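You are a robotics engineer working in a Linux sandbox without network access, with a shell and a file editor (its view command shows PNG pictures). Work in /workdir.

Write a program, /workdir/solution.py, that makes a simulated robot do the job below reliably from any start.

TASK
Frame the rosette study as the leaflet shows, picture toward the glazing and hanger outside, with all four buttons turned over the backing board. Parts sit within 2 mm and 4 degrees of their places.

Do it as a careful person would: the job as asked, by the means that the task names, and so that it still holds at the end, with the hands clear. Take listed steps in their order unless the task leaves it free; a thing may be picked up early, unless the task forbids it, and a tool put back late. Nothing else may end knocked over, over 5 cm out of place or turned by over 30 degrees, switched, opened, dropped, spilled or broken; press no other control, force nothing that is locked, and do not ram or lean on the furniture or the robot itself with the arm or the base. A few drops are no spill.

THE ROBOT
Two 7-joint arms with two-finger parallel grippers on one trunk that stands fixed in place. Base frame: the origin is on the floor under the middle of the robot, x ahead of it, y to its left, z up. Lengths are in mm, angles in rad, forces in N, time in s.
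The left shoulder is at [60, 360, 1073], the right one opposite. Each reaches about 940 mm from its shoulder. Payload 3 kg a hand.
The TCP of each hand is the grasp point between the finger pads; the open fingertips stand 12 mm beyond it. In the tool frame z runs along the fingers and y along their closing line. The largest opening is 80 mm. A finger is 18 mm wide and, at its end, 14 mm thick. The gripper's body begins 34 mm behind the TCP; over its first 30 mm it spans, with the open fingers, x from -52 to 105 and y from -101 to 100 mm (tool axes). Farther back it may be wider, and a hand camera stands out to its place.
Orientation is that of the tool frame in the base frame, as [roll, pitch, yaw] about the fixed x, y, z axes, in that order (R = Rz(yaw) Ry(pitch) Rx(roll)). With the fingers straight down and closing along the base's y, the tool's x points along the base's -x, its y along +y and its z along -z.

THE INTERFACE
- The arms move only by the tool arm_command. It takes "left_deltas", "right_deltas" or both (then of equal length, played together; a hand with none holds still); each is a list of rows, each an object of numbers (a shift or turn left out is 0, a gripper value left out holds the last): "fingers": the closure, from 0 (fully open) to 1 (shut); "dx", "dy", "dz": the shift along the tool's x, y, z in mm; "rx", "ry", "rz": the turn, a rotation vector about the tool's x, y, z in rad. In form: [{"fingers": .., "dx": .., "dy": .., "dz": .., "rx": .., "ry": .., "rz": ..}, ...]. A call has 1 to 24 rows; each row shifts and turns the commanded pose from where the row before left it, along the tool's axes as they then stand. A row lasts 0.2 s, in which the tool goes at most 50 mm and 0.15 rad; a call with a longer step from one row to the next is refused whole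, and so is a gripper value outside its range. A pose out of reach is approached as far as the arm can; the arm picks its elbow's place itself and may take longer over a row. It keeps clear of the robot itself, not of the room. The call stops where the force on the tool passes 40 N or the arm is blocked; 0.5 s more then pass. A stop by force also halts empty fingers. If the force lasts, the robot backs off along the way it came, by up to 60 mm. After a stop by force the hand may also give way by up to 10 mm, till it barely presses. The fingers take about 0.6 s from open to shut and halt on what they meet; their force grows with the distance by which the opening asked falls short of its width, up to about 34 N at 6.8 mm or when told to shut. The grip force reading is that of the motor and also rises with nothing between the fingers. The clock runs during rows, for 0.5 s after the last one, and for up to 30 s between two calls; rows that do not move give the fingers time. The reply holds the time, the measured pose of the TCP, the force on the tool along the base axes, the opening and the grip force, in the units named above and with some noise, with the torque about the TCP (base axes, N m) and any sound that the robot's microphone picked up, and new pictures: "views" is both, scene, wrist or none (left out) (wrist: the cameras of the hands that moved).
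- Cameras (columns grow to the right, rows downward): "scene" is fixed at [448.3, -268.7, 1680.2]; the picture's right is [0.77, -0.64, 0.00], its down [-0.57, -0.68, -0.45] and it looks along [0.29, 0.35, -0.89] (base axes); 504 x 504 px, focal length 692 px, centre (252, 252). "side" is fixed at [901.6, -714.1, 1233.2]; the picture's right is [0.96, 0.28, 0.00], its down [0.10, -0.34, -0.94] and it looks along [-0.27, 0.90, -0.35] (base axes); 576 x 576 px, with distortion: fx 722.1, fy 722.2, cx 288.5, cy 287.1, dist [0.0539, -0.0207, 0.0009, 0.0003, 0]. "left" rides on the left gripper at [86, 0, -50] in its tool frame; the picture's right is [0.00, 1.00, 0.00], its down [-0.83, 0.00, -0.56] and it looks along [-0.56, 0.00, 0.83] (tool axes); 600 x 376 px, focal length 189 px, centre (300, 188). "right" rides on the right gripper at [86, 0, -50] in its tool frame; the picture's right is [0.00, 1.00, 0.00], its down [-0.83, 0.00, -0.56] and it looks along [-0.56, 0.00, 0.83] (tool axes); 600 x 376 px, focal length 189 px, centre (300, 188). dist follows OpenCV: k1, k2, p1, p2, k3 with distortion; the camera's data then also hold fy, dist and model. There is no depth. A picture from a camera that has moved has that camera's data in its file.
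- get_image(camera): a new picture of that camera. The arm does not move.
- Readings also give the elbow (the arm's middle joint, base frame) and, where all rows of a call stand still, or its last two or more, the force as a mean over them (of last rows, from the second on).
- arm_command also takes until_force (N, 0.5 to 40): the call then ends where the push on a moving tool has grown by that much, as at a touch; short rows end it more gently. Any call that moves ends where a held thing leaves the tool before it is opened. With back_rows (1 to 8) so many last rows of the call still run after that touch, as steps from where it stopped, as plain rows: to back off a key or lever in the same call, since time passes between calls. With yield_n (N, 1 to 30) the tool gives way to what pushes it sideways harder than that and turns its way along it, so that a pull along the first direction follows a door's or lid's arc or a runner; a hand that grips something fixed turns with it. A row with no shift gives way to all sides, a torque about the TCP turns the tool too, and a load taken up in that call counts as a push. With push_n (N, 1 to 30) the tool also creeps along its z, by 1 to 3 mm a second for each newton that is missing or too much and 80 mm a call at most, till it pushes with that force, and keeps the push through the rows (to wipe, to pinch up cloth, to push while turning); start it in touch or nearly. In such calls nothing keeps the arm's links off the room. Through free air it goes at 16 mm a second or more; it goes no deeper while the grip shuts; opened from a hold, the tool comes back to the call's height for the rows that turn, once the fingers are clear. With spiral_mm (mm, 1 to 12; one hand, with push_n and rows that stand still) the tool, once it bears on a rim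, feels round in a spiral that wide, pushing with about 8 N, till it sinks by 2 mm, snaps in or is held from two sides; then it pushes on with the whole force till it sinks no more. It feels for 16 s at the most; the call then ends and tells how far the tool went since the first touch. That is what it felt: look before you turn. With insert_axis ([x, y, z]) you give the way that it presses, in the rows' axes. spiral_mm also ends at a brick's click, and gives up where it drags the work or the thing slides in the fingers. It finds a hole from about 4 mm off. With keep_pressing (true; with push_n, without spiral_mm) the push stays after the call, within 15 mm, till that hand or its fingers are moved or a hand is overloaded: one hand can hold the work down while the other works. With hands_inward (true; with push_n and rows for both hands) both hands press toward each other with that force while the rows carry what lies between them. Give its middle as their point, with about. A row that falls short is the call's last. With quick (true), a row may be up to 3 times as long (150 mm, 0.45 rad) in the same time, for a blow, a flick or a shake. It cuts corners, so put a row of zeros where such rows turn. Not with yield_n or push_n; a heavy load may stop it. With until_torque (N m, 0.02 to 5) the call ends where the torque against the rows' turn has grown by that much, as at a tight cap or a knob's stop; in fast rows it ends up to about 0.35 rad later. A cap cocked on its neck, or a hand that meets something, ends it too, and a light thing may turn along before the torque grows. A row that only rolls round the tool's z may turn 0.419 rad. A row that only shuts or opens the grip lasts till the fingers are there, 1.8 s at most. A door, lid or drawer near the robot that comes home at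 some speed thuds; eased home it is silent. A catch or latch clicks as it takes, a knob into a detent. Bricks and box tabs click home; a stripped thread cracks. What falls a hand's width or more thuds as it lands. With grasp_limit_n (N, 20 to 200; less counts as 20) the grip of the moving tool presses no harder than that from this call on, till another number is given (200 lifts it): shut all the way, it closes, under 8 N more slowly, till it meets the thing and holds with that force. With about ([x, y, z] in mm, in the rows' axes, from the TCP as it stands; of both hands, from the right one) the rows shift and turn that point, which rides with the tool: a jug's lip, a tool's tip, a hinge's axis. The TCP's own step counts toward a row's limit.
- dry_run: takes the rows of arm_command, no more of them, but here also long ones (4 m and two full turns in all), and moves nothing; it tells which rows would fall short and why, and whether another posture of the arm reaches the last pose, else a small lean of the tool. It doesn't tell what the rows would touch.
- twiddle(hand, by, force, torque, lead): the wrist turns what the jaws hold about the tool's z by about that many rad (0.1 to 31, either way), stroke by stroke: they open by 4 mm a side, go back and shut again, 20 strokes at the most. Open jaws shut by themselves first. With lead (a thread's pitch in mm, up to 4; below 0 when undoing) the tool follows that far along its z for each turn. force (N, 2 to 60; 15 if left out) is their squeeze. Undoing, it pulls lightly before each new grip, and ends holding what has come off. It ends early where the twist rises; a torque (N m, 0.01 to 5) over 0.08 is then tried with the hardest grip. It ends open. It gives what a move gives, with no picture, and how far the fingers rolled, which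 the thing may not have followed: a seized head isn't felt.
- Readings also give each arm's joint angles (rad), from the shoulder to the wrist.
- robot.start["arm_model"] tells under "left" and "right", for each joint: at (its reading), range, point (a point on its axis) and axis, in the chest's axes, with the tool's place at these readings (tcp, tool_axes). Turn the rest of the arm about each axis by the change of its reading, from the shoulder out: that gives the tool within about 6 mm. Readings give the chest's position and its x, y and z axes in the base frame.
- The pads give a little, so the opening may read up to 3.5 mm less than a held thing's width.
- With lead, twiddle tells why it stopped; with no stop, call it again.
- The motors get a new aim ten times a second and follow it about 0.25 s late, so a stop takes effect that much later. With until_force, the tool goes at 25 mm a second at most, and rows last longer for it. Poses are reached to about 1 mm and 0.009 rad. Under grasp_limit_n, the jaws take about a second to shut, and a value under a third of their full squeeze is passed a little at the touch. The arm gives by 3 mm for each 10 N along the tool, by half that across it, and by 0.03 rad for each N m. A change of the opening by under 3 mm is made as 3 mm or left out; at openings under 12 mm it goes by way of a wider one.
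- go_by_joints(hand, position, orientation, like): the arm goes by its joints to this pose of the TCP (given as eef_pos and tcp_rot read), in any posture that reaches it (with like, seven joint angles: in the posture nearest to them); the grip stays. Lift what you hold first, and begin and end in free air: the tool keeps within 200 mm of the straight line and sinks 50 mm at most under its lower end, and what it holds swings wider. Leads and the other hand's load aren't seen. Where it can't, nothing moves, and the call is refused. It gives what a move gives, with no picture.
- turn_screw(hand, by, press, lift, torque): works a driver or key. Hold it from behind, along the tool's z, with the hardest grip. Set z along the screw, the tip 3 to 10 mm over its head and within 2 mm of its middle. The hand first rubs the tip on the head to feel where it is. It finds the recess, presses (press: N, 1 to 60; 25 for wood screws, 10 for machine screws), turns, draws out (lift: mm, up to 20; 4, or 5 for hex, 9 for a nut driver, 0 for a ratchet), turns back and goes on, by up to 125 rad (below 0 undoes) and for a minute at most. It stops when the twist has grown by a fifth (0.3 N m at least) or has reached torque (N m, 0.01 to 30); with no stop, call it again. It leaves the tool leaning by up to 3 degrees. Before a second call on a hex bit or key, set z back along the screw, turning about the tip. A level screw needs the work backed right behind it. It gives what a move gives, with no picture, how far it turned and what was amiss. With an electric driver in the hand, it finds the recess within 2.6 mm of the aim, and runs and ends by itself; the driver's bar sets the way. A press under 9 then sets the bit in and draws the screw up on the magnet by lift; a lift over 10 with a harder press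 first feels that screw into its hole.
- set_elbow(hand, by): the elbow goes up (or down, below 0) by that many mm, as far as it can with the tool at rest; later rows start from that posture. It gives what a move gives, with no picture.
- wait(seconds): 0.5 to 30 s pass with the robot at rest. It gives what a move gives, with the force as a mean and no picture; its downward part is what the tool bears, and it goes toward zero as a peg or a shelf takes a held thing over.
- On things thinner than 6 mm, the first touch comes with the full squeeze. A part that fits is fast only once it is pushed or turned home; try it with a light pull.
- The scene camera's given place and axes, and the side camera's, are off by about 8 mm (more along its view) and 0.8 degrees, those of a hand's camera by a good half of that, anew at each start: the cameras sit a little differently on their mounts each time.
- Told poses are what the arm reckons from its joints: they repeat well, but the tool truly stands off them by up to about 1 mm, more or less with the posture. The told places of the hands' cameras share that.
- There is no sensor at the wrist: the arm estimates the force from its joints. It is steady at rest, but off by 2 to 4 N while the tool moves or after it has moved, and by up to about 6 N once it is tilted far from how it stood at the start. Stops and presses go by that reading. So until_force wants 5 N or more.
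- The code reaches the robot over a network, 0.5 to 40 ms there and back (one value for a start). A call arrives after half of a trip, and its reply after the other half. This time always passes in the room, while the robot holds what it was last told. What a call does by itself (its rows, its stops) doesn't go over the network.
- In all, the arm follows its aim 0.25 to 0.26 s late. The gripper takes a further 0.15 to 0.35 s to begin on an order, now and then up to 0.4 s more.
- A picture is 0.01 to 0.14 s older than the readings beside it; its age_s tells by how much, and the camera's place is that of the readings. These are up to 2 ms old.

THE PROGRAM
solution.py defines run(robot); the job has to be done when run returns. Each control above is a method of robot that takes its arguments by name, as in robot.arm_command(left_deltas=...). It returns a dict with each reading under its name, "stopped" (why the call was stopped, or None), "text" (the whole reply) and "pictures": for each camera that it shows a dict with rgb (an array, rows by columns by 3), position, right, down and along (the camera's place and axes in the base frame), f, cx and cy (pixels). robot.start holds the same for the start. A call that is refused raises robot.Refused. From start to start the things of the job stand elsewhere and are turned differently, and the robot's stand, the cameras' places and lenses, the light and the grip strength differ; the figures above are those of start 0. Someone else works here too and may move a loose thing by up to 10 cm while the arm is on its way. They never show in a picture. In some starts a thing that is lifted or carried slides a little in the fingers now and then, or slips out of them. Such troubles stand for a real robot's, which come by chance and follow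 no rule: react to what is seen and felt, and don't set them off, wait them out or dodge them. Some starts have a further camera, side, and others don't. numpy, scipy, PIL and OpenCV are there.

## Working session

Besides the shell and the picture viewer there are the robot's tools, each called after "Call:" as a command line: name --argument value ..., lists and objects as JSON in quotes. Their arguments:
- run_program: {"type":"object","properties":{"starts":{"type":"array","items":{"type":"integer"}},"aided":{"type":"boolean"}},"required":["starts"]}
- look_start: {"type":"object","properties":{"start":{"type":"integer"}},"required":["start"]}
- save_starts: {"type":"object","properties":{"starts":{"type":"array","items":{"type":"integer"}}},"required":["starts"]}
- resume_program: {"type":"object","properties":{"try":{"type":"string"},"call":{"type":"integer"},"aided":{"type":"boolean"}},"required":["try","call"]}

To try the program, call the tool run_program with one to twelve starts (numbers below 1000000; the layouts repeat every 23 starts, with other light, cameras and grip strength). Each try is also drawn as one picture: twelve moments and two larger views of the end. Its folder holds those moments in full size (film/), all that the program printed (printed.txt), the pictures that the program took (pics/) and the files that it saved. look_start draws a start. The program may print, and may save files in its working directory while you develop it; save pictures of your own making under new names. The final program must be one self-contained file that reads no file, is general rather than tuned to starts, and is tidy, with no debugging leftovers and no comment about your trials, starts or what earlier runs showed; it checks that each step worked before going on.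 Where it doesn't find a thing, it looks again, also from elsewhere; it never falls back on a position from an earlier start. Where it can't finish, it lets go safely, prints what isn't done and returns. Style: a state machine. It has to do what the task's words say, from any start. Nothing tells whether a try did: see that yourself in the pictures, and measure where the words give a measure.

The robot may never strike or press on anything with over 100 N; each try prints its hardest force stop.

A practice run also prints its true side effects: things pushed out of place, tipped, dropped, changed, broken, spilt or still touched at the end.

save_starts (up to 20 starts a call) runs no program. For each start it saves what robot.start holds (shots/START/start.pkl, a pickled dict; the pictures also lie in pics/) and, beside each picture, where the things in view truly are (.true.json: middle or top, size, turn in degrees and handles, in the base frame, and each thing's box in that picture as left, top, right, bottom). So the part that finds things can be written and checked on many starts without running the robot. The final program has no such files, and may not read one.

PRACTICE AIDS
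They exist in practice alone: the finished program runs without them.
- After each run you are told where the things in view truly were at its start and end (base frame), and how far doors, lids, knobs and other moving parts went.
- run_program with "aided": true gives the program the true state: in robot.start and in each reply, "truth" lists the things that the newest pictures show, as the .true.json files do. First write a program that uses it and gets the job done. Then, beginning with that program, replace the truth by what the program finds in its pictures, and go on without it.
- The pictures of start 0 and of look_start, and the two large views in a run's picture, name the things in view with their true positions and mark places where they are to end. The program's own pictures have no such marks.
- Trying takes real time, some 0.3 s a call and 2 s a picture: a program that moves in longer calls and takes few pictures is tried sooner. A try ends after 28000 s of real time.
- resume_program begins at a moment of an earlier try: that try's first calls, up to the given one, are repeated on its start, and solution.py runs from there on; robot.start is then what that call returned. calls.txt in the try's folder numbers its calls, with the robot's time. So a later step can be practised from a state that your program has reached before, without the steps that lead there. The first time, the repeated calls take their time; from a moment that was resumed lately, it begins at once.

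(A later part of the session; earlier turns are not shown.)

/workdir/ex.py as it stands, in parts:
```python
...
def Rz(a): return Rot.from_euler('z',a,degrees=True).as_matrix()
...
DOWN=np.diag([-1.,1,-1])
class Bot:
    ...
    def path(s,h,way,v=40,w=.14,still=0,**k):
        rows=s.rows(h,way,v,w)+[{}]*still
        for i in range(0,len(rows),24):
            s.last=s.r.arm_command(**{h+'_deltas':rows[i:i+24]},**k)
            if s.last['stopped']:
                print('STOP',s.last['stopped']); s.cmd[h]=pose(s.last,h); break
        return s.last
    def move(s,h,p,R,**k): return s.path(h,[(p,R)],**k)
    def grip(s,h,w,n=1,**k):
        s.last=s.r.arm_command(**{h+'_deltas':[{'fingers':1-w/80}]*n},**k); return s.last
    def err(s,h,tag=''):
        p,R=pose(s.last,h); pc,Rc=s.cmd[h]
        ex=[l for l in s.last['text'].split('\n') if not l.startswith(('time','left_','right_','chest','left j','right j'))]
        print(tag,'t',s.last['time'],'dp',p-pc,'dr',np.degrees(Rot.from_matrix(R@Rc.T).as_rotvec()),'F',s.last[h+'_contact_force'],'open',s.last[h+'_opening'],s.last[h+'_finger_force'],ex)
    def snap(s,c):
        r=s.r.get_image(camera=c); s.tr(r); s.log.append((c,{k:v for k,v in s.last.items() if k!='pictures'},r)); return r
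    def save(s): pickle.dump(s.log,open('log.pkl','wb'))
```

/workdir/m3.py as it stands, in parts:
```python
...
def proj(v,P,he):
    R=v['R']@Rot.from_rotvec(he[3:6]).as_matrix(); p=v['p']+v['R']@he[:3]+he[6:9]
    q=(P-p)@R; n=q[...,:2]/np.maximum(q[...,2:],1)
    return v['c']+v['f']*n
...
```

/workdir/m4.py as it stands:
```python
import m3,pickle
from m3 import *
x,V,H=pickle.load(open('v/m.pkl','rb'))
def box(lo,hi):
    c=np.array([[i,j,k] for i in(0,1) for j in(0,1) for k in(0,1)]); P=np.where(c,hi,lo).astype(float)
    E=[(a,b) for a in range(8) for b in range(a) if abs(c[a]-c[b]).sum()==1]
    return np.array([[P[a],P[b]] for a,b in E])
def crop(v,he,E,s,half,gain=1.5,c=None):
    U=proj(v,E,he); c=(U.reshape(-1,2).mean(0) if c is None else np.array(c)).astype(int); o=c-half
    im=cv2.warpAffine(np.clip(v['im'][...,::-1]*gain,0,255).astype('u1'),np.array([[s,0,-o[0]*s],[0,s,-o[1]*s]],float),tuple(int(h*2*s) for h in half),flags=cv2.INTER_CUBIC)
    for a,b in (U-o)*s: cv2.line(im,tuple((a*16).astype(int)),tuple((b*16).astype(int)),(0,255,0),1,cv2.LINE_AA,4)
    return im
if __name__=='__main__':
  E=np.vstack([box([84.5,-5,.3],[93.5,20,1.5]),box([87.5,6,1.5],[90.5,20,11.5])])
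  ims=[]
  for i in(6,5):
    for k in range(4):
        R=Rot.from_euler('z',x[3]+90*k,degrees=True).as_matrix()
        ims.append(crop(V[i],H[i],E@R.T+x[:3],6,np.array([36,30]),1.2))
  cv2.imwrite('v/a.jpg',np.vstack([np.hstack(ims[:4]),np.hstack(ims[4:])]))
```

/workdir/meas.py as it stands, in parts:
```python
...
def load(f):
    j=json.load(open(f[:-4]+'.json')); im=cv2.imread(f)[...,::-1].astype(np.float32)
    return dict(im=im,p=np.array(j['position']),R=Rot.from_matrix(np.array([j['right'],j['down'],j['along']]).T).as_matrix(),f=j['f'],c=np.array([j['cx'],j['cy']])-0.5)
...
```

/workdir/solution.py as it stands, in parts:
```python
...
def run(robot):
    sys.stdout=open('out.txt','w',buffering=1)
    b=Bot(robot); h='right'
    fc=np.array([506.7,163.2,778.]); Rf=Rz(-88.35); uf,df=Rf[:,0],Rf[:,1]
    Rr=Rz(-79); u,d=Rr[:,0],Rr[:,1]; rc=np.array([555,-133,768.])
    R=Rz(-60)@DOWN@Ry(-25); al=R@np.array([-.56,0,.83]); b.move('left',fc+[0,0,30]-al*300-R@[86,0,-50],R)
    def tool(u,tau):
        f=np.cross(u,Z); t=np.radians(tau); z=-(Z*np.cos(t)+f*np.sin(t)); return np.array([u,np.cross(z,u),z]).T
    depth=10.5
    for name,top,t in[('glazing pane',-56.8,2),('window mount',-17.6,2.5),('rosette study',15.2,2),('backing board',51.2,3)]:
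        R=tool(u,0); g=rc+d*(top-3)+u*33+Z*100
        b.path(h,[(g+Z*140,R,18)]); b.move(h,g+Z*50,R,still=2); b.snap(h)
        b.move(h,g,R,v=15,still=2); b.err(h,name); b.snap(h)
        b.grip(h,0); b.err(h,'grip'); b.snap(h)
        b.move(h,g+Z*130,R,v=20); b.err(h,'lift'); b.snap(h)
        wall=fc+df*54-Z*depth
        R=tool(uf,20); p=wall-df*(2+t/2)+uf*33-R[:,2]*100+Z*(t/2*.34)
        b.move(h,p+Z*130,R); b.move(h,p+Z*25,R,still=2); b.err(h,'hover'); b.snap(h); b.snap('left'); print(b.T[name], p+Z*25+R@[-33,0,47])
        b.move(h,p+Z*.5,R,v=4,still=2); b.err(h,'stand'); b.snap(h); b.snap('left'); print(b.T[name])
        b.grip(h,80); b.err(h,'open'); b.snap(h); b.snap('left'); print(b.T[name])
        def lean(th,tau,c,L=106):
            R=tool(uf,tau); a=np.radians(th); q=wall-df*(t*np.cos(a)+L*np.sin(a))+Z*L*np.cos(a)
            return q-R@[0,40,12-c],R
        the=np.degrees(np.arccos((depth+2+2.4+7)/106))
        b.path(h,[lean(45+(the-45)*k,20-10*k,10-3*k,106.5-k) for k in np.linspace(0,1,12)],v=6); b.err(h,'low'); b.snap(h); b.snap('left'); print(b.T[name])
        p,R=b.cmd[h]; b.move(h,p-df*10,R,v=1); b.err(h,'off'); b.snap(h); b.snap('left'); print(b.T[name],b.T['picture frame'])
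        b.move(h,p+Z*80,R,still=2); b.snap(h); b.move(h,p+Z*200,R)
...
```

View /workdir/v/a.jpg

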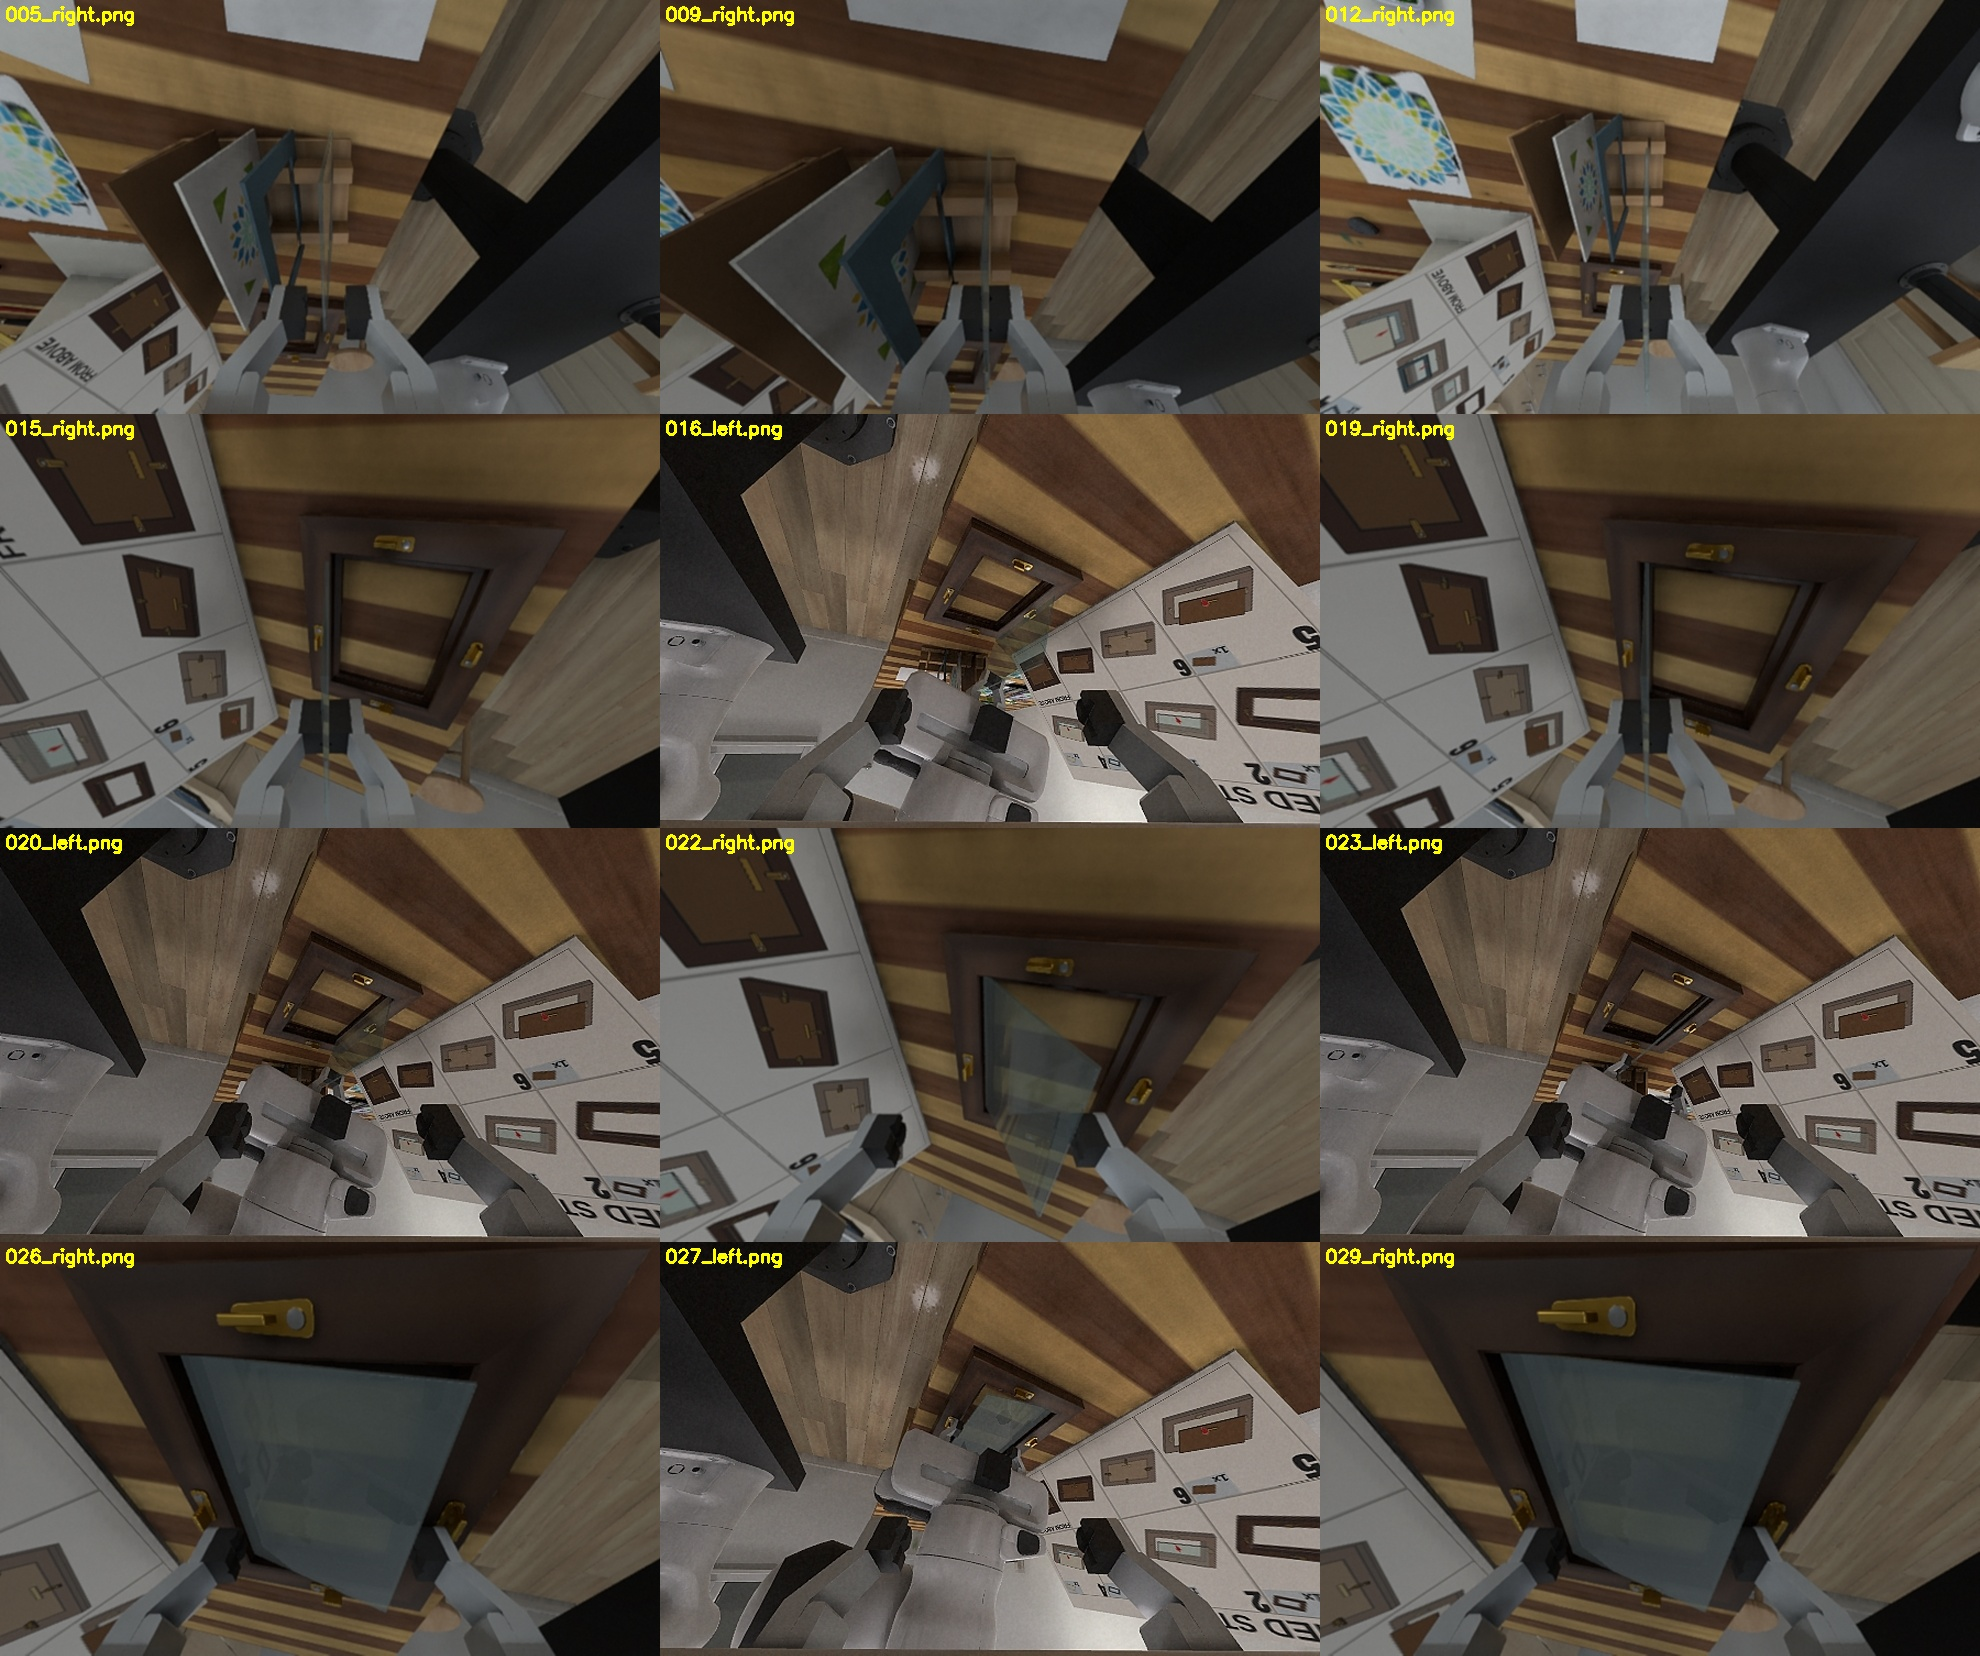

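```bash
cd /workdir; sed -i 's/q=wall-df\*(t/q=wall+uf*33-df*(t/; s/al\*300/al*400/; s/R=Rz(-60)@DOWN@Ry(-25)/R=Rz(-70)@DOWN@Ry(-25)/' solution.py
sed -i "s/; b.snap(h); b.snap('left'); print(b.T\[name\])/; b.snap(h); print(b.T[name])/; s/; b.err(h,name); b.snap(h)//; s/; b.err(h,'grip'); b.snap(h)//; s/; b.err(h,'lift'); b.snap(h)//" solution.py
python3 - <<'E'
s=open('/workdir/ex.py').read()
s=s.replace("            if s.last['stopped']:","            ex=[l for l in s.last['text'].split('\\n') if not l.startswith(('time','left_','right_','chest','left j','right j'))]\n            if ex: print('NOTE',ex,[k for k in s.last if not k.startswith(('left_','right_'))])\n            if s.last['stopped']:")
open('/workdir/ex.py','w').write(s)
E
```

```text
(no output)
```

Call:
run_program --starts '[16]' --aided true

```text
start 16: the program ran to its end; ended at 151 s after 129 calls; force stops 0; side effects: none; picture: runs/006_start16/film.png
truly, at the start (base frame, mm): picture frame middle [507.0, 163.0, 769.0], turned -88.0 degrees; glazing pane middle [496.0, -145.0, 821.0], turned -79.0 degrees; window mount middle [533.0, -138.0, 821.0], turned -79.0 degrees; rosette study middle [567.0, -131.0, 821.0], turned -79.0 degrees; backing board middle [603.0, -124.0, 821.0], turned -79.0 degrees; framing leaflet middle [762.0, 191.0, 893.0], turned -88.0 degrees; back turn button middle [572.0, 175.0, 782.0], turned to 0.0 degrees (shut 0.0, open 90.0); framing rack middle [555.0, -133.0, 797.0], turned -79.0 degrees; paper towel middle [770.0, -295.0, 760.0], its own corners [[717.0, -214.0, 761.0], [690.0, -351.0, 760.0], [823.0, -377.0, 760.0], [849.0, -239.0, 761.0]], 100% lying open; blank sheet middle [530.0, -360.0, 760.0], its own corners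 [[449.0, -283.0, 761.0], [461.0, -448.0, 761.0], [610.0, -437.0, 761.0], [599.0, -273.0, 761.0]], 100% lying open; left turn button middle [494.0, 251.0, 782.0], turned to 0.0 degrees (shut 0.0, open 90.0); mixing flap middle [790.0, -365.0, 772.0], turned to 180.0 degrees (shut 0.0, open 180.0); right turn button middle [519.0, 75.0, 782.0], turned to 0.0 degrees (shut 0.0, open 90.0); front turn button middle [441.0, 151.0, 782.0], turned to 0.0 degrees (shut 0.0, open 90.0); bronze pan middle [861.0, -275.0, 767.0], turned -90.0 degrees; copper pan middle [861.0, -291.0, 767.0], turned -90.0 degrees
truly, at the end (base frame, mm): picture frame middle [531.0, 164.0, 769.0], turned -78.0 degrees; glazing pane middle [531.0, 164.0, 768.0], turned -78.0 degrees; window mount middle [532.0, 165.0, 771.0], turned -78.0 degrees; rosette study middle [524.0, 163.0, 776.0], turned -78.0 degrees; backing board middle [517.0, 155.0, 785.0], turned -70.0 degrees; framing rack middle [524.0, -139.0, 797.0], turned -79.0 degrees; right turn button middle [558.0, 79.0, 782.0], turned to 0.0 degrees (shut 0.0, open 90.0); left turn button middle [504.0, 248.0, 782.0], turned to 0.2 degrees (shut 0.0, open 90.0); flower painting middle [843.0, -120.0, 761.0], its own corners [[764.0, -38.0, 762.0], [775.0, -207.0, 763.0], [920.0, -200.0, 762.0], [914.0, -35.0, 762.0]], 100% lying open; paper towel middle [770.0, -295.0, 760.0], its own corners [[717.0, -214.0, 761.0], [690.0, -351.0, 760.0], [823.0, -377.0, 760.0], [849.0, -239.0, 761.0]], 100% lying open; blank sheet middle [530.0, -360.0, 760.0], its own corners [[449.0, -283.0, 761.0], [461.0, -448.0, 761.0], [610.0, -437.0, 761.0], [599.0, -273.0, 761.0]], 100% lying open; front turn button middle [468.0, 141.0, 782.0], turned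 to 0.0 degrees (shut 0.0, open 90.0); back turn button middle [594.0, 187.0, 782.0], turned to 0.0 degrees (shut 0.0, open 90.0); mixing flap middle [790.0, -365.0, 772.0], turned to 180.0 degrees (shut 0.0, open 180.0); copper pan middle [861.0, -291.0, 767.0], turned -90.0 degrees; deep gold pan middle [861.0, -307.0, 767.0], turned -90.0 degrees
truly, parts that move: back turn button turns from 0 (shut) to 90 (open) degrees: 0 at the start, 0 to 0 on the way, 0 at the end; left turn button turns from 0 (shut) to 90 (open) degrees: 0 at the start, 0 to 0.2 on the way, 0.2 at the end; mixing flap turns from 0 (shut) to 180 (open) degrees: 180 at the start, 180 to 180 on the way, 180 at the end; right turn button turns from 0 (shut) to 90 (open) degrees: 0 at the start, 0 to 0 on the way, 0 at the end; front turn button turns from 0 (shut) to 90 (open) degrees: 0 at the start, 0 to 0 on the way, 0 at the end; brush drawer slides from 0 (shut) to 300 (open) mm: 0 at the start, 0 to 0 on the way, 0 at the end
```

```bash
cd /workdir; sed -e "s/'name': //g; s/'size': \[[^]]*\], //g; s/'//g; s/\.0\b//g; s/, tilt: 0, foot_top_z: \[760, 778\]//" runs/006*/out.txt
```

```text
hover t 17.3 dp [0.16 0.6  0.59] dr [0.23 0.03 0.17] F [1.8, 2.1, -0.2] open 2 24.8 []
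{glazing pane, centre: [541, 162, 840], yaw: -89, tilt: 70, foot_top_z: [785, 894]} [539.56 164.15 842.64]
stand t 19.7 dp [-1.34  2.5   8.39] dr [-0.04 -0.43  0.17] F [-5.2, 1.7, 13.8] open 2 24.7 []
{glazing pane, centre: [540, 163, 823], yaw: -89, tilt: 70, foot_top_z: [767, 878]}
open t 21.9 dp [-1.24  2.8   8.39] dr [-0.22 -0.32  0.34] F [0.3, 3.9, 0.1] open 80 0 []
{glazing pane, centre: [524, 163, 812], yaw: -88, tilt: 47, foot_top_z: [767, 857]}
low t 24.8 dp [0.16 0.51 0.03] dr [-0.17 -0.01 -0.06] F [1, 3.4, 2.5] open 80 0 []
{glazing pane, centre: [511, 161, 780], yaw: -88, tilt: 8, foot_top_z: [767, 793]}
off t 27.4 dp [0.15 0.59 0.13] dr [-0.11 -0.01 -0.06] F [2, 3.8, 2.1] open 80 0.1 []
{glazing pane, centre: [510, 163, 768], yaw: -88, tilt: 0, foot_top_z: [767, 769]} {picture frame, centre: [510, 163, 769], yaw: -88}
hover t 42.6 dp [-0.79  0.31  0.71] dr [-0.    0.14 -0.06] F [-1.2, 3.5, 1.5] open 2.4 25.3 []
{window mount, centre: [538, 164, 843], yaw: -88, tilt: 71, foot_top_z: [792, 894]} [539.31 164.14 842.73]
stand t 45 dp [-0.79  1.21  2.11] dr [-0.12  0.02 -0.06] F [0.7, 3.1, 2.4] open 2.4 25.3 []
{window mount, centre: [538, 165, 820], yaw: -88, tilt: 71, foot_top_z: [769, 870]}
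open t 46.4 dp [-0.29  1.21  0.51] dr [-0.17  0.02 -0.11] F [0.2, 2.9, -2.4] open 80 0 []
{window mount, centre: [521, 164, 810], yaw: -88, tilt: 49, foot_top_z: [769, 851]}
low t 49.3 dp [0.16 0.01 0.33] dr [ 0.   -0.   -0.17] F [-0.8, 2.4, 0.1] open 80 0 []
{window mount, centre: [510, 164, 771], yaw: -88, tilt: 0, foot_top_z: [769, 772]}
off t 51.9 dp [-0.64  1.    1.03] dr [ 0.   -0.12 -0.17] F [0.5, 2.2, -0.1] open 80 0 []
{window mount, centre: [510, 164, 771], yaw: -88, tilt: 0, foot_top_z: [769, 772]} {picture frame, centre: [510, 163, 769], yaw: -88}
hover t 68.6 dp [-0.64  0.3   0.89] dr [0.11 0.2  0.17] F [1.4, 2.9, -0.1] open 1.4 24.5 []
{rosette study, centre: [541, 162, 839], yaw: -90, tilt: 70, foot_top_z: [784, 894]} [539.56 164.15 842.64]
stand t 71 dp [-1.44  1.7   9.19] dr [ 0.3  -0.37  0.06] F [-3.6, -2.4, 16.7] open 1.5 25.1 []
{rosette study, centre: [541, 164, 824], yaw: -89, tilt: 68, foot_top_z: [771, 877]}
open t 73.1 dp [-1.34  1.7   8.69] dr [ 0.01 -0.32 -0.06] F [0.3, 1.3, 0.1] open 80 0.1 []
{rosette study, centre: [525, 163, 813], yaw: -88, tilt: 45, foot_top_z: [771, 854]}
low t 76 dp [-1.44  1.01  0.33] dr [-0.11 -0.18  0.06] F [2.1, 2.9, -1.8] open 80 0 []
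{rosette study, centre: [511, 160, 776], yaw: -88, tilt: 2, foot_top_z: [772, 780]}
off t 78.6 dp [-0.95  0.29  0.93] dr [-0.11 -0.18  0.06] F [1.2, 2.4, 0.3] open 80 0.1 []
{rosette study, centre: [511, 160, 776], yaw: -88, tilt: 2, foot_top_z: [772, 780]} {picture frame, centre: [510, 163, 769], yaw: -88}
hover t 93.6 dp [-1.04  0.02  0.52] dr [-0.01  0.31 -0.06] F [0, 2.4, 0.5] open 2.6 25.1 []
{backing board, centre: [540, 164, 844], yaw: -88, tilt: 69, foot_top_z: [793, 894]} [539.06 164.13 842.81]
stand t 96 dp [-2.74  3.72  9.62] dr [-0.1  -0.43  0.11] F [-1.9, 4.7, 14.7] open 2.6 24.4 []
{backing board, centre: [539, 166, 827], yaw: -89, tilt: 68, foot_top_z: [774, 880]}
open t 98.4 dp [-2.74  3.52  9.62] dr [-0.16 -0.49  0.29] F [0.5, 0.9, 0] open 80 0 []
{backing board, centre: [526, 165, 815], yaw: -87, tilt: 43, foot_top_z: [774, 856]}
low t 101.4 dp [-1.44  0.61  0.83] dr [-0.18  0.16  0.17] F [2.1, 3.3, 0.2] open 80 0 []
{backing board, centre: [509, 170, 785], yaw: -71, tilt: 8, foot_top_z: [774, 795]}
off t 104 dp [-1.34  0.2   0.83] dr [-0.18  0.11  0.17] F [2.3, -0.2, 1.2] open 80 0 []
{backing board, centre: [509, 170, 785], yaw: -71, tilt: 8, foot_top_z: [774, 795]} {picture frame, centre: [523, 179, 769], yaw: -79}
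right t 113.3 dp [-1.5   0.73  1.1 ] dr [ 0.11  0.32 -0.23] F [0.6, 0.7, -0.5] open 0 19.6 []
0 {picture frame, centre: [523, 179, 769], yaw: -79}
right t 114.8 dp [-1.31  1.32  1.1 ] dr [ 0.11  0.21 -0.23] F [1.3, 1.4, -0.9] open 0 19.8 []
0 {picture frame, centre: [523, 179, 769], yaw: -79}
back t 120.7 dp [-1.08  0.59  0.3 ] dr [ 0.11  0.32 -0.23] F [-0.8, 2.1, -0.1] open 0 19.5 []
0 {picture frame, centre: [523, 179, 769], yaw: -79}
back t 122.3 dp [-1.17  0.88  1.1 ] dr [ 0.11  0.21 -0.23] F [-1.3, 4, -1.2] open 0 19.5 []
0 {picture frame, centre: [523, 179, 769], yaw: -79}
left t 127.8 dp [-3.3   4.67  6.6 ] dr [ 0.29 -0.08  0.17] F [-3.3, 6.6, 10] open 0 20.4 []
0.1 {picture frame, centre: [525, 171, 769], yaw: -78}
left t 129.4 dp [-4.49  3.78  6.6 ] dr [ 0.23 -0.03  0.06] F [-6, 3.9, 10.6] open 0 19.9 []
0.1 {picture frame, centre: [531, 165, 769], yaw: -79}
front t 135.2 dp [-1.82  0.11  0.9 ] dr [-0.12  0.2  -0.06] F [-0.4, 2.4, 0.7] open 0 20 []
0 {picture frame, centre: [531, 164, 769], yaw: -78}
front t 136.7 dp [-1.23 -0.08  1.  ] dr [-0.12  0.2  -0.06] F [-0.5, 0.8, 0.1] open 0 19.7 []
0 {picture frame, centre: [531, 164, 769], yaw: -78}
rack grip t 146 dp [-0.95  0.83  0.5 ] dr [0.09 0.11 0.22] F [2.3, 4.1, -0.8] open 6 24.9 []
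pulled t 148.2 dp [-1.8   0.85  0.6 ] dr [0.09 0.11 0.22] F [-0.3, 3.2, -1] open 6 25.2 []
{framing rack, centre: [524, -139, 797], yaw: -79, tilt: 0, foot_top_z: [760, 835]}
```

```bash
cd /workdir; cat > solution.py <<'E'
import sys; sys.path.insert(0,'/workdir')
from ex import *
Z=np.array([0,0,1.])
def run(robot):
    sys.stdout=open('out.txt','w',buffering=1)
    b=Bot(robot); h='right'
    b.move('left',[450,450,1100],DOWN)
    def tool(u,tau):
        f=np.cross(u,Z); t=np.radians(tau); z=-(Z*np.cos(t)+f*np.sin(t)); return np.array([u,np.cross(z,u),z]).T
    def fr():
        b.snap(h); t=b.T['picture frame']; print('   ',t['centre'],t['yaw'],[b.T[n+' turn button']['now'] for n in('right','back','left','front')])
        return np.array(t['centre'])+Z*9,Rz(t['yaw'])
    fc,Rf=fr(); R=tool(Rf[:,0],0); b.move(h,fc+Z*100,R)
    b.grip(h,0)
    for k,a in ((0,88),(3,66)):
        fc,Rf=fr()
        Rb=Rf@Rz(90*k); o,tn=Rb[:,0],Rb[:,1]; pv=fc+o*a; R=tool(Rf[:,0],0)
        ho,ht=(9,14) if k%2==0 else (14,9)
        def at(ang,back=1.5):
            a=np.radians(ang); e=tn*np.cos(a)-o*np.sin(a); n=o*np.cos(a)+tn*np.sin(a)
            return pv+e*14+n*back+o*ho+tn*ht+Z*(12+4),R
        p=at(0,6)[0]; b.move(h,p+Z*30,R); b.move(h,p,R,v=10); b.err(h)
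        b.path(h,[at(x) for x in range(0,46,9)],v=3); b.err(h,'push'); fr()
        b.path(h,[at(x) for x in range(54,91,9)],v=3); b.err(h,'push'); fr()
        p=at(90,5)[0]; b.path(h,[(p,R),(p+Z*60,R)])
    for k,a in ((2,88),(1,66)):
        fc,Rf=fr()
        Rb=Rf@Rz(90*k); o,tn=Rb[:,0],Rb[:,1]; pv=fc+o*a; R=tool(tn if k==2 else -tn,0)
        def at(ang): return pv+Rz(ang)@tn*13+Z*(12+3.5),Rz(ang)@R
        p=at(0)[0]; b.path(h,[(p+Z*30,R,16)]); b.move(h,p,R,v=10); b.grip(h,0); b.err(h,'pinch'); fr()
        b.path(h,[at(x) for x in range(0,46,9)],w=.08); b.err(h,'twist'); fr()
        b.path(h,[at(x) for x in range(54,91,9)],w=.08); b.err(h,'twist'); fr()
        b.path(h,[at(100)],w=.08); b.err(h,'twist'); fr()
        b.grip(h,16); p,R=b.cmd[h]; b.move(h,p+Z*60,R)
    fc,Rf=fr(); R=tool(Rf[:,0],0); b.grip(h,0)
    for q in ([88,40],[88,-40],[0,0]):
        p=fc+Rf@[*q,0]; b.move(h,p+Z*30,R,still=2); b.err(h); z=b.last[h+'_eef_pos'][2]
        b.move(h,p-Z*12,R,v=2,until_force=6); print(b.last['right_eef_pos'],b.last['right_contact_force']); b.last=robot.wait(seconds=.5); print(b.last['right_eef_pos'],b.last['right_contact_force']); b.move(h,p+Z*40,R); b.err(h)
    b.save()
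E
```

```text
(no output)
```

Call:
run_program --starts '[39]' --aided true

```text
start 39: the program ran to its end; ended at 73 s after 60 calls; force stops 0; side effects: none; picture: runs/007_start39/film.png
truly, at the start (base frame, mm): picture frame middle [507.0, 163.0, 769.0], turned -88.0 degrees; glazing pane middle [497.0, -145.0, 821.0], turned -79.0 degrees; window mount middle [533.0, -137.0, 821.0], turned -79.0 degrees; rosette study middle [567.0, -131.0, 821.0], turned -79.0 degrees; backing board middle [603.0, -123.0, 821.0], turned -79.0 degrees; back turn button middle [572.0, 175.0, 782.0], turned to 0.0 degrees (shut 0.0, open 90.0); right turn button middle [519.0, 75.0, 782.0], turned to 0.0 degrees (shut 0.0, open 90.0); front turn button middle [441.0, 151.0, 782.0], turned to 0.0 degrees (shut 0.0, open 90.0); left turn button middle [494.0, 251.0, 782.0], turned to 0.0 degrees (shut 0.0, open 90.0); framing leaflet middle [762.0, 191.0, 893.0], turned -88.0 degrees; blank sheet middle [530.0, -360.0, 760.0], its own corners [[449.0, -283.0, 761.0], [461.0, -448.0, 761.0], [611.0, -437.0, 761.0], [599.0, -272.0, 761.0]], 100% lying open; framing rack middle [555.0, -133.0, 797.0], turned -79.0 degrees; paper towel middle [770.0, -295.0, 760.0], its own corners [[717.0, -214.0, 761.0], [690.0, -351.0, 760.0], [823.0, -377.0, 760.0], [849.0, -239.0, 761.0]], 100% lying open; mixing flap middle [790.0, -365.0, 772.0], turned to 180.0 degrees (shut 0.0, open 180.0); bronze pan middle [861.0, -275.0, 767.0], turned -90.0 degrees; copper pan middle [861.0, -291.0, 767.0], turned -90.0 degrees
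truly, at the end (base frame, mm): picture frame middle [559.0, 150.0, 769.0], turned -38.0 degrees; glazing pane middle [497.0, -145.0, 821.0], turned -79.0 degrees; window mount middle [533.0, -137.0, 821.0], turned -79.0 degrees; rosette study middle [567.0, -131.0, 821.0], turned -79.0 degrees; backing board middle [603.0, -123.0, 821.0], turned -79.0 degrees; back turn button middle [591.0, 198.0, 782.0], turned to 61.1 degrees (shut 0.0, open 90.0); front turn button middle [526.0, 92.0, 782.0], turned to 0.0 degrees (shut 0.0, open 90.0); left turn button middle [498.0, 198.0, 782.0], turned to 86.9 degrees (shut 0.0, open 90.0); right turn button middle [634.0, 103.0, 782.0], turned to 0.0 degrees (shut 0.0, open 90.0); brush drawer middle [596.0, 240.0, 648.0], slid to 0.0 (shut 0.0, open 300.0); framing leaflet middle [782.0, 196.0, 893.0], turned -85.0 degrees; framing rack middle [555.0, -133.0, 797.0], turned -79.0 degrees; flower painting middle [843.0, -120.0, 761.0], its own corners [[764.0, -38.0, 762.0], [775.0, -206.0, 763.0], [920.0, -200.0, 762.0], [914.0, -35.0, 762.0]], 100% lying open; kneaded eraser middle [964.0, 59.0, 766.0]; round brush middle [1000.0, 194.0, 764.0], turned -2.0 degrees
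truly, parts that move: back turn button turns from 0 (shut) to 90 (open) degrees: 0 at the start, 0 to 61.1 on the way, 61.1 at the end; right turn button turns from 0 (shut) to 90 (open) degrees: 0 at the start, 0 to 0 on the way, 0 at the end; front turn button turns from 0 (shut) to 90 (open) degrees: 0 at the start, 0 to 0 on the way, 0 at the end; left turn button turns from 0 (shut) to 90 (open) degrees: 0 at the start, 0 to 86.9 on the way, 86.9 at the end; mixing flap turns from 0 (shut) to 180 (open) degrees: 180 at the start, 180 to 180 on the way, 180 at the end; brush drawer slides from 0 (shut) to 300 (open) mm: 0 at the start, 0 to 0 on the way, 0 at the end
```

```bash
cd /workdir; sed -e "s/'//g; s/\.0\b//g" runs/007*/out.txt | cut -c1-330
```

```text
    [507, 163, 769] -88 [0, 0, 0, 0]
    [507, 163, 769] -88 [0, 0, 0, 0]
 t 9.3 dp [-0.78  0.46 -0.7 ] dr [-0.24  0.2   0.05] F [-1.6, 0.4, 1.1] open 0 20 []
push t 11.2 dp [-0.72 -0.76 -0.3 ] dr [-0.18  0.2   0.22] F [-0.8, -1, -0.7] open 0 19.7 []
    [504, 172, 769] -88 [0, 0, 0, 0]
push t 12.8 dp [-0.89  0.11 -0.2 ] dr [-0.18  0.09  0.11] F [1.2, -0.6, -1.2] open 0 19.9 []
    [501, 179, 769] -90 [0, 0, 0, 0]
    [501, 179, 769] -90 [0, 0, 0, 0]
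 t 17.4 dp [-0.5 -0.9 -0.8] dr [-0.11 -0.03  0.22] F [0.4, -0.7, 0.3] open 0 19.9 []
push t 19.3 dp [-0.24 -0.94  0.  ] dr [-0.11 -0.03  0.22] F [-1.7, -0.2, -0.7] open 0 20.1 []
    [511, 180, 769] -89 [0, 0, 0, 0]
push t 21 dp [-0.2 -1.1  0.2] dr [-0.11 -0.03  0.22] F [-1.2, -0.6, -0.6] open 0 20 []
    [516, 183, 769] -90 [0, 0, 0, 0]
    [516, 183, 769] -90 [0, 0, 0, 0]
pinch t 29.1 dp [-0.4 -0.5  0.3] dr [-0.21  0.23 -0.03] F [-2, 0.1, -0.3] open 2.5 25.8 []
    [516, 183, 769] -90 [0, 0, 0.1, 0]
twist t 31.8 dp [-1.11 -0.11  0.3 ] dr [-0.23  0.1   0.01] F [-1.4, 1.7, 0] open 2.5 26 []
    [522, 183, 769] -86 [0, 0, 41.1, 0]
twist t 34.4 dp [-0.2  0.   0.3] dr [-0.11  0.09  0.22] F [-3.8, -0.4, -0.1] open 2.5 25.9 []
    [531, 185, 769] -80 [0, 0, 79.8, 0]
twist t 35.5 dp [-0.26 -0.2   0.2 ] dr [-0.02  0.09  0.19] F [-1.2, -0.5, -0.1] open 2.5 26.1 []
    [536, 186, 769] -77 [0, 0, 86.9, 0]
    [536, 186, 769] -77 [0, 0, 86.9, 0]
pinch t 41.5 dp [-0.88 -0.11 -0.2 ] dr [-0.13  0.06 -0.12] F [-1.3, -0.4, -0.2] open 2.7 26.1 []
    [535, 186, 769] -77 [0, -0, 86.9, 0]
twist t 44.3 dp [-1.18  0.36 -0.2 ] dr [-0.12 -0.26 -0.31] F [-2, 0.6, 0.7] open 2.7 26.1 []
    [545, 163, 769] -55 [0, 22.2, 86.9, 0]
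twist t 46.9 dp [-0.14  0.28  0.  ] dr [-0.11  0.09  0.01] F [-1.9, -0.5, 0.7] open 2.7 26 []
    [555, 153, 769] -44 [0, 56.1, 86.9, 0]
twist t 48 dp [-0.34  0.73 -0.1 ] dr [-0.08 -0.04 -0.31] F [-1.4, 0.5, -1.5] open 2.7 25.7 []
    [559, 150, 769] -39 [0, 61.1, 86.9, 0]
    [559, 150, 769] -38 [0, 61.1, 86.9, 0]
 t 53.7 dp [-0.37  0.46 -0.5 ] dr [0.14 0.03 0.3 ] F [0.4, -0.2, 0.2] open 0 19.8 []
NOTE ["stopped in row 10 (right hand): the force on the tool changed by as much as was asked; the commanded pose now lies on the rows line, as far along as the tool got"] [stopped, text, time, "right joints allow a turn about the tools z of", chest position, chest axes, stopped in row 10 (right hand), truth, pictures]
STOP stopped in row 10 (right hand): the force on the tool changed by as much as was asked; the commanded pose now lies on the rows line, as far along as the tool got
[652.9, 127.8, 791.2] [-0.6, 0, 0.2]
[652.7, 127.9, 791.2] [-0.7, -0.1, -0.1]
 t 58.2 dp [-0.57 -0.34  0.8 ] dr [-0.23  0.04 -0.22] F [-2.5, 0, 0.1] open 0 20.4 []
 t 59.8 dp [-0.62  0.1   0.7 ] dr [-0.23  0.04 -0.22] F [-1.1, 0.6, -1.1] open 0 20.4 []
NOTE ["stopped in row 12 (right hand): the force on the tool changed by as much as was asked; the commanded pose now lies on the rows line, as far along as the tool got"] [stopped, text, time, "right joints allow a turn about the tools z of", chest position, chest axes, stopped in row 12 (right hand), truth, pictures]
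STOP stopped in row 12 (right hand): the force on the tool changed by as much as was asked; the commanded pose now lies on the rows line, as far along as the tool got
[603, 64.9, 790.4] [-0.2, -0.9, 0.9]
[603.1, 64.8, 790.4] [-0.9, -1.6, 2.9]
 t 64.4 dp [ 0.08 -0.5   0.1 ] dr [-0.23  0.04 -0.22] F [-1.2, 0.6, -0.3] open 0 20.2 []
 t 65.9 dp [ 0.3 -0.5 -0.5] dr [-0.23  0.04 -0.22] F [-0.3, 0.5, -0.3] open 0 20.4 []
NOTE ["stopped in row 21 (right hand): the force on the tool changed by as much as was asked; the commanded pose now lies on the rows line, as far along as the tool got"] [stopped, text, time, "right joints allow a turn about the tools z of", chest position, chest axes, stopped in row 21 (right hand), truth, pictures]
STOP stopped in row 21 (right hand): the force on the tool changed by as much as was asked; the commanded pose now lies on the rows line, as far along as the tool got
[559, 149.6, 772.4] [-0.3, -0.7, 1.4]
[559, 149.6, 772.4] [-0.4, -0.9, 1.5]
 t 72.6 dp [ 0.2 -0.5 -0.9] dr [0.14 0.03 0.13] F [-2.2, -0.8, -1.3] open 0 20.5 []
```

```bash
cd /workdir
cat > m5.py <<'E'
import m3,pickle
from m4 import *
B=[([-65,-82,0],[65,82,8]),([-65,76,8],[65,82,75])]
g=2.7; ys=[-78,-62-g,-62+g,-26-g,-26+g,10-g,10+g,46-g,46+g,76]
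for sx in(-1,1):
    for a,b in zip(ys[::2],ys[1::2]): B.append(([sx*40-7.5,a,8],[sx*40+7.5,b,33]))
E=np.vstack([box(*b) for b in B])
fs=sorted(glob.glob('runs/006*/pics/*right.png'))
v=load(fs[-1]); W=E@Rot.from_euler('z',-79,degrees=True).as_matrix().T+[524,-139,760]
a=crop(v,np.zeros(9),W,5,np.array([95,70]),2.2); a2=crop(v,np.zeros(9),W[:0],5,np.array([95,70]),2.2,c=proj(v,W,np.zeros(9)).reshape(-1,2).mean(0))
v=load('shots/11/pics/000_side.png'); W=E@Rot.from_euler('z',-123,degrees=True).as_matrix().T+[494,-553,760]
b=crop(v,np.zeros(9),W,5,np.array([95,70]),2.2); b2=crop(v,np.zeros(9),W[:0],5,np.array([95,70]),2.2,c=proj(v,W,np.zeros(9)).reshape(-1,2).mean(0))
cv2.imwrite('v/a.jpg',np.vstack([np.hstack([a,a2]),np.hstack([b,b2])]))
E
python3 m5.py
```

```text
(no output)
```

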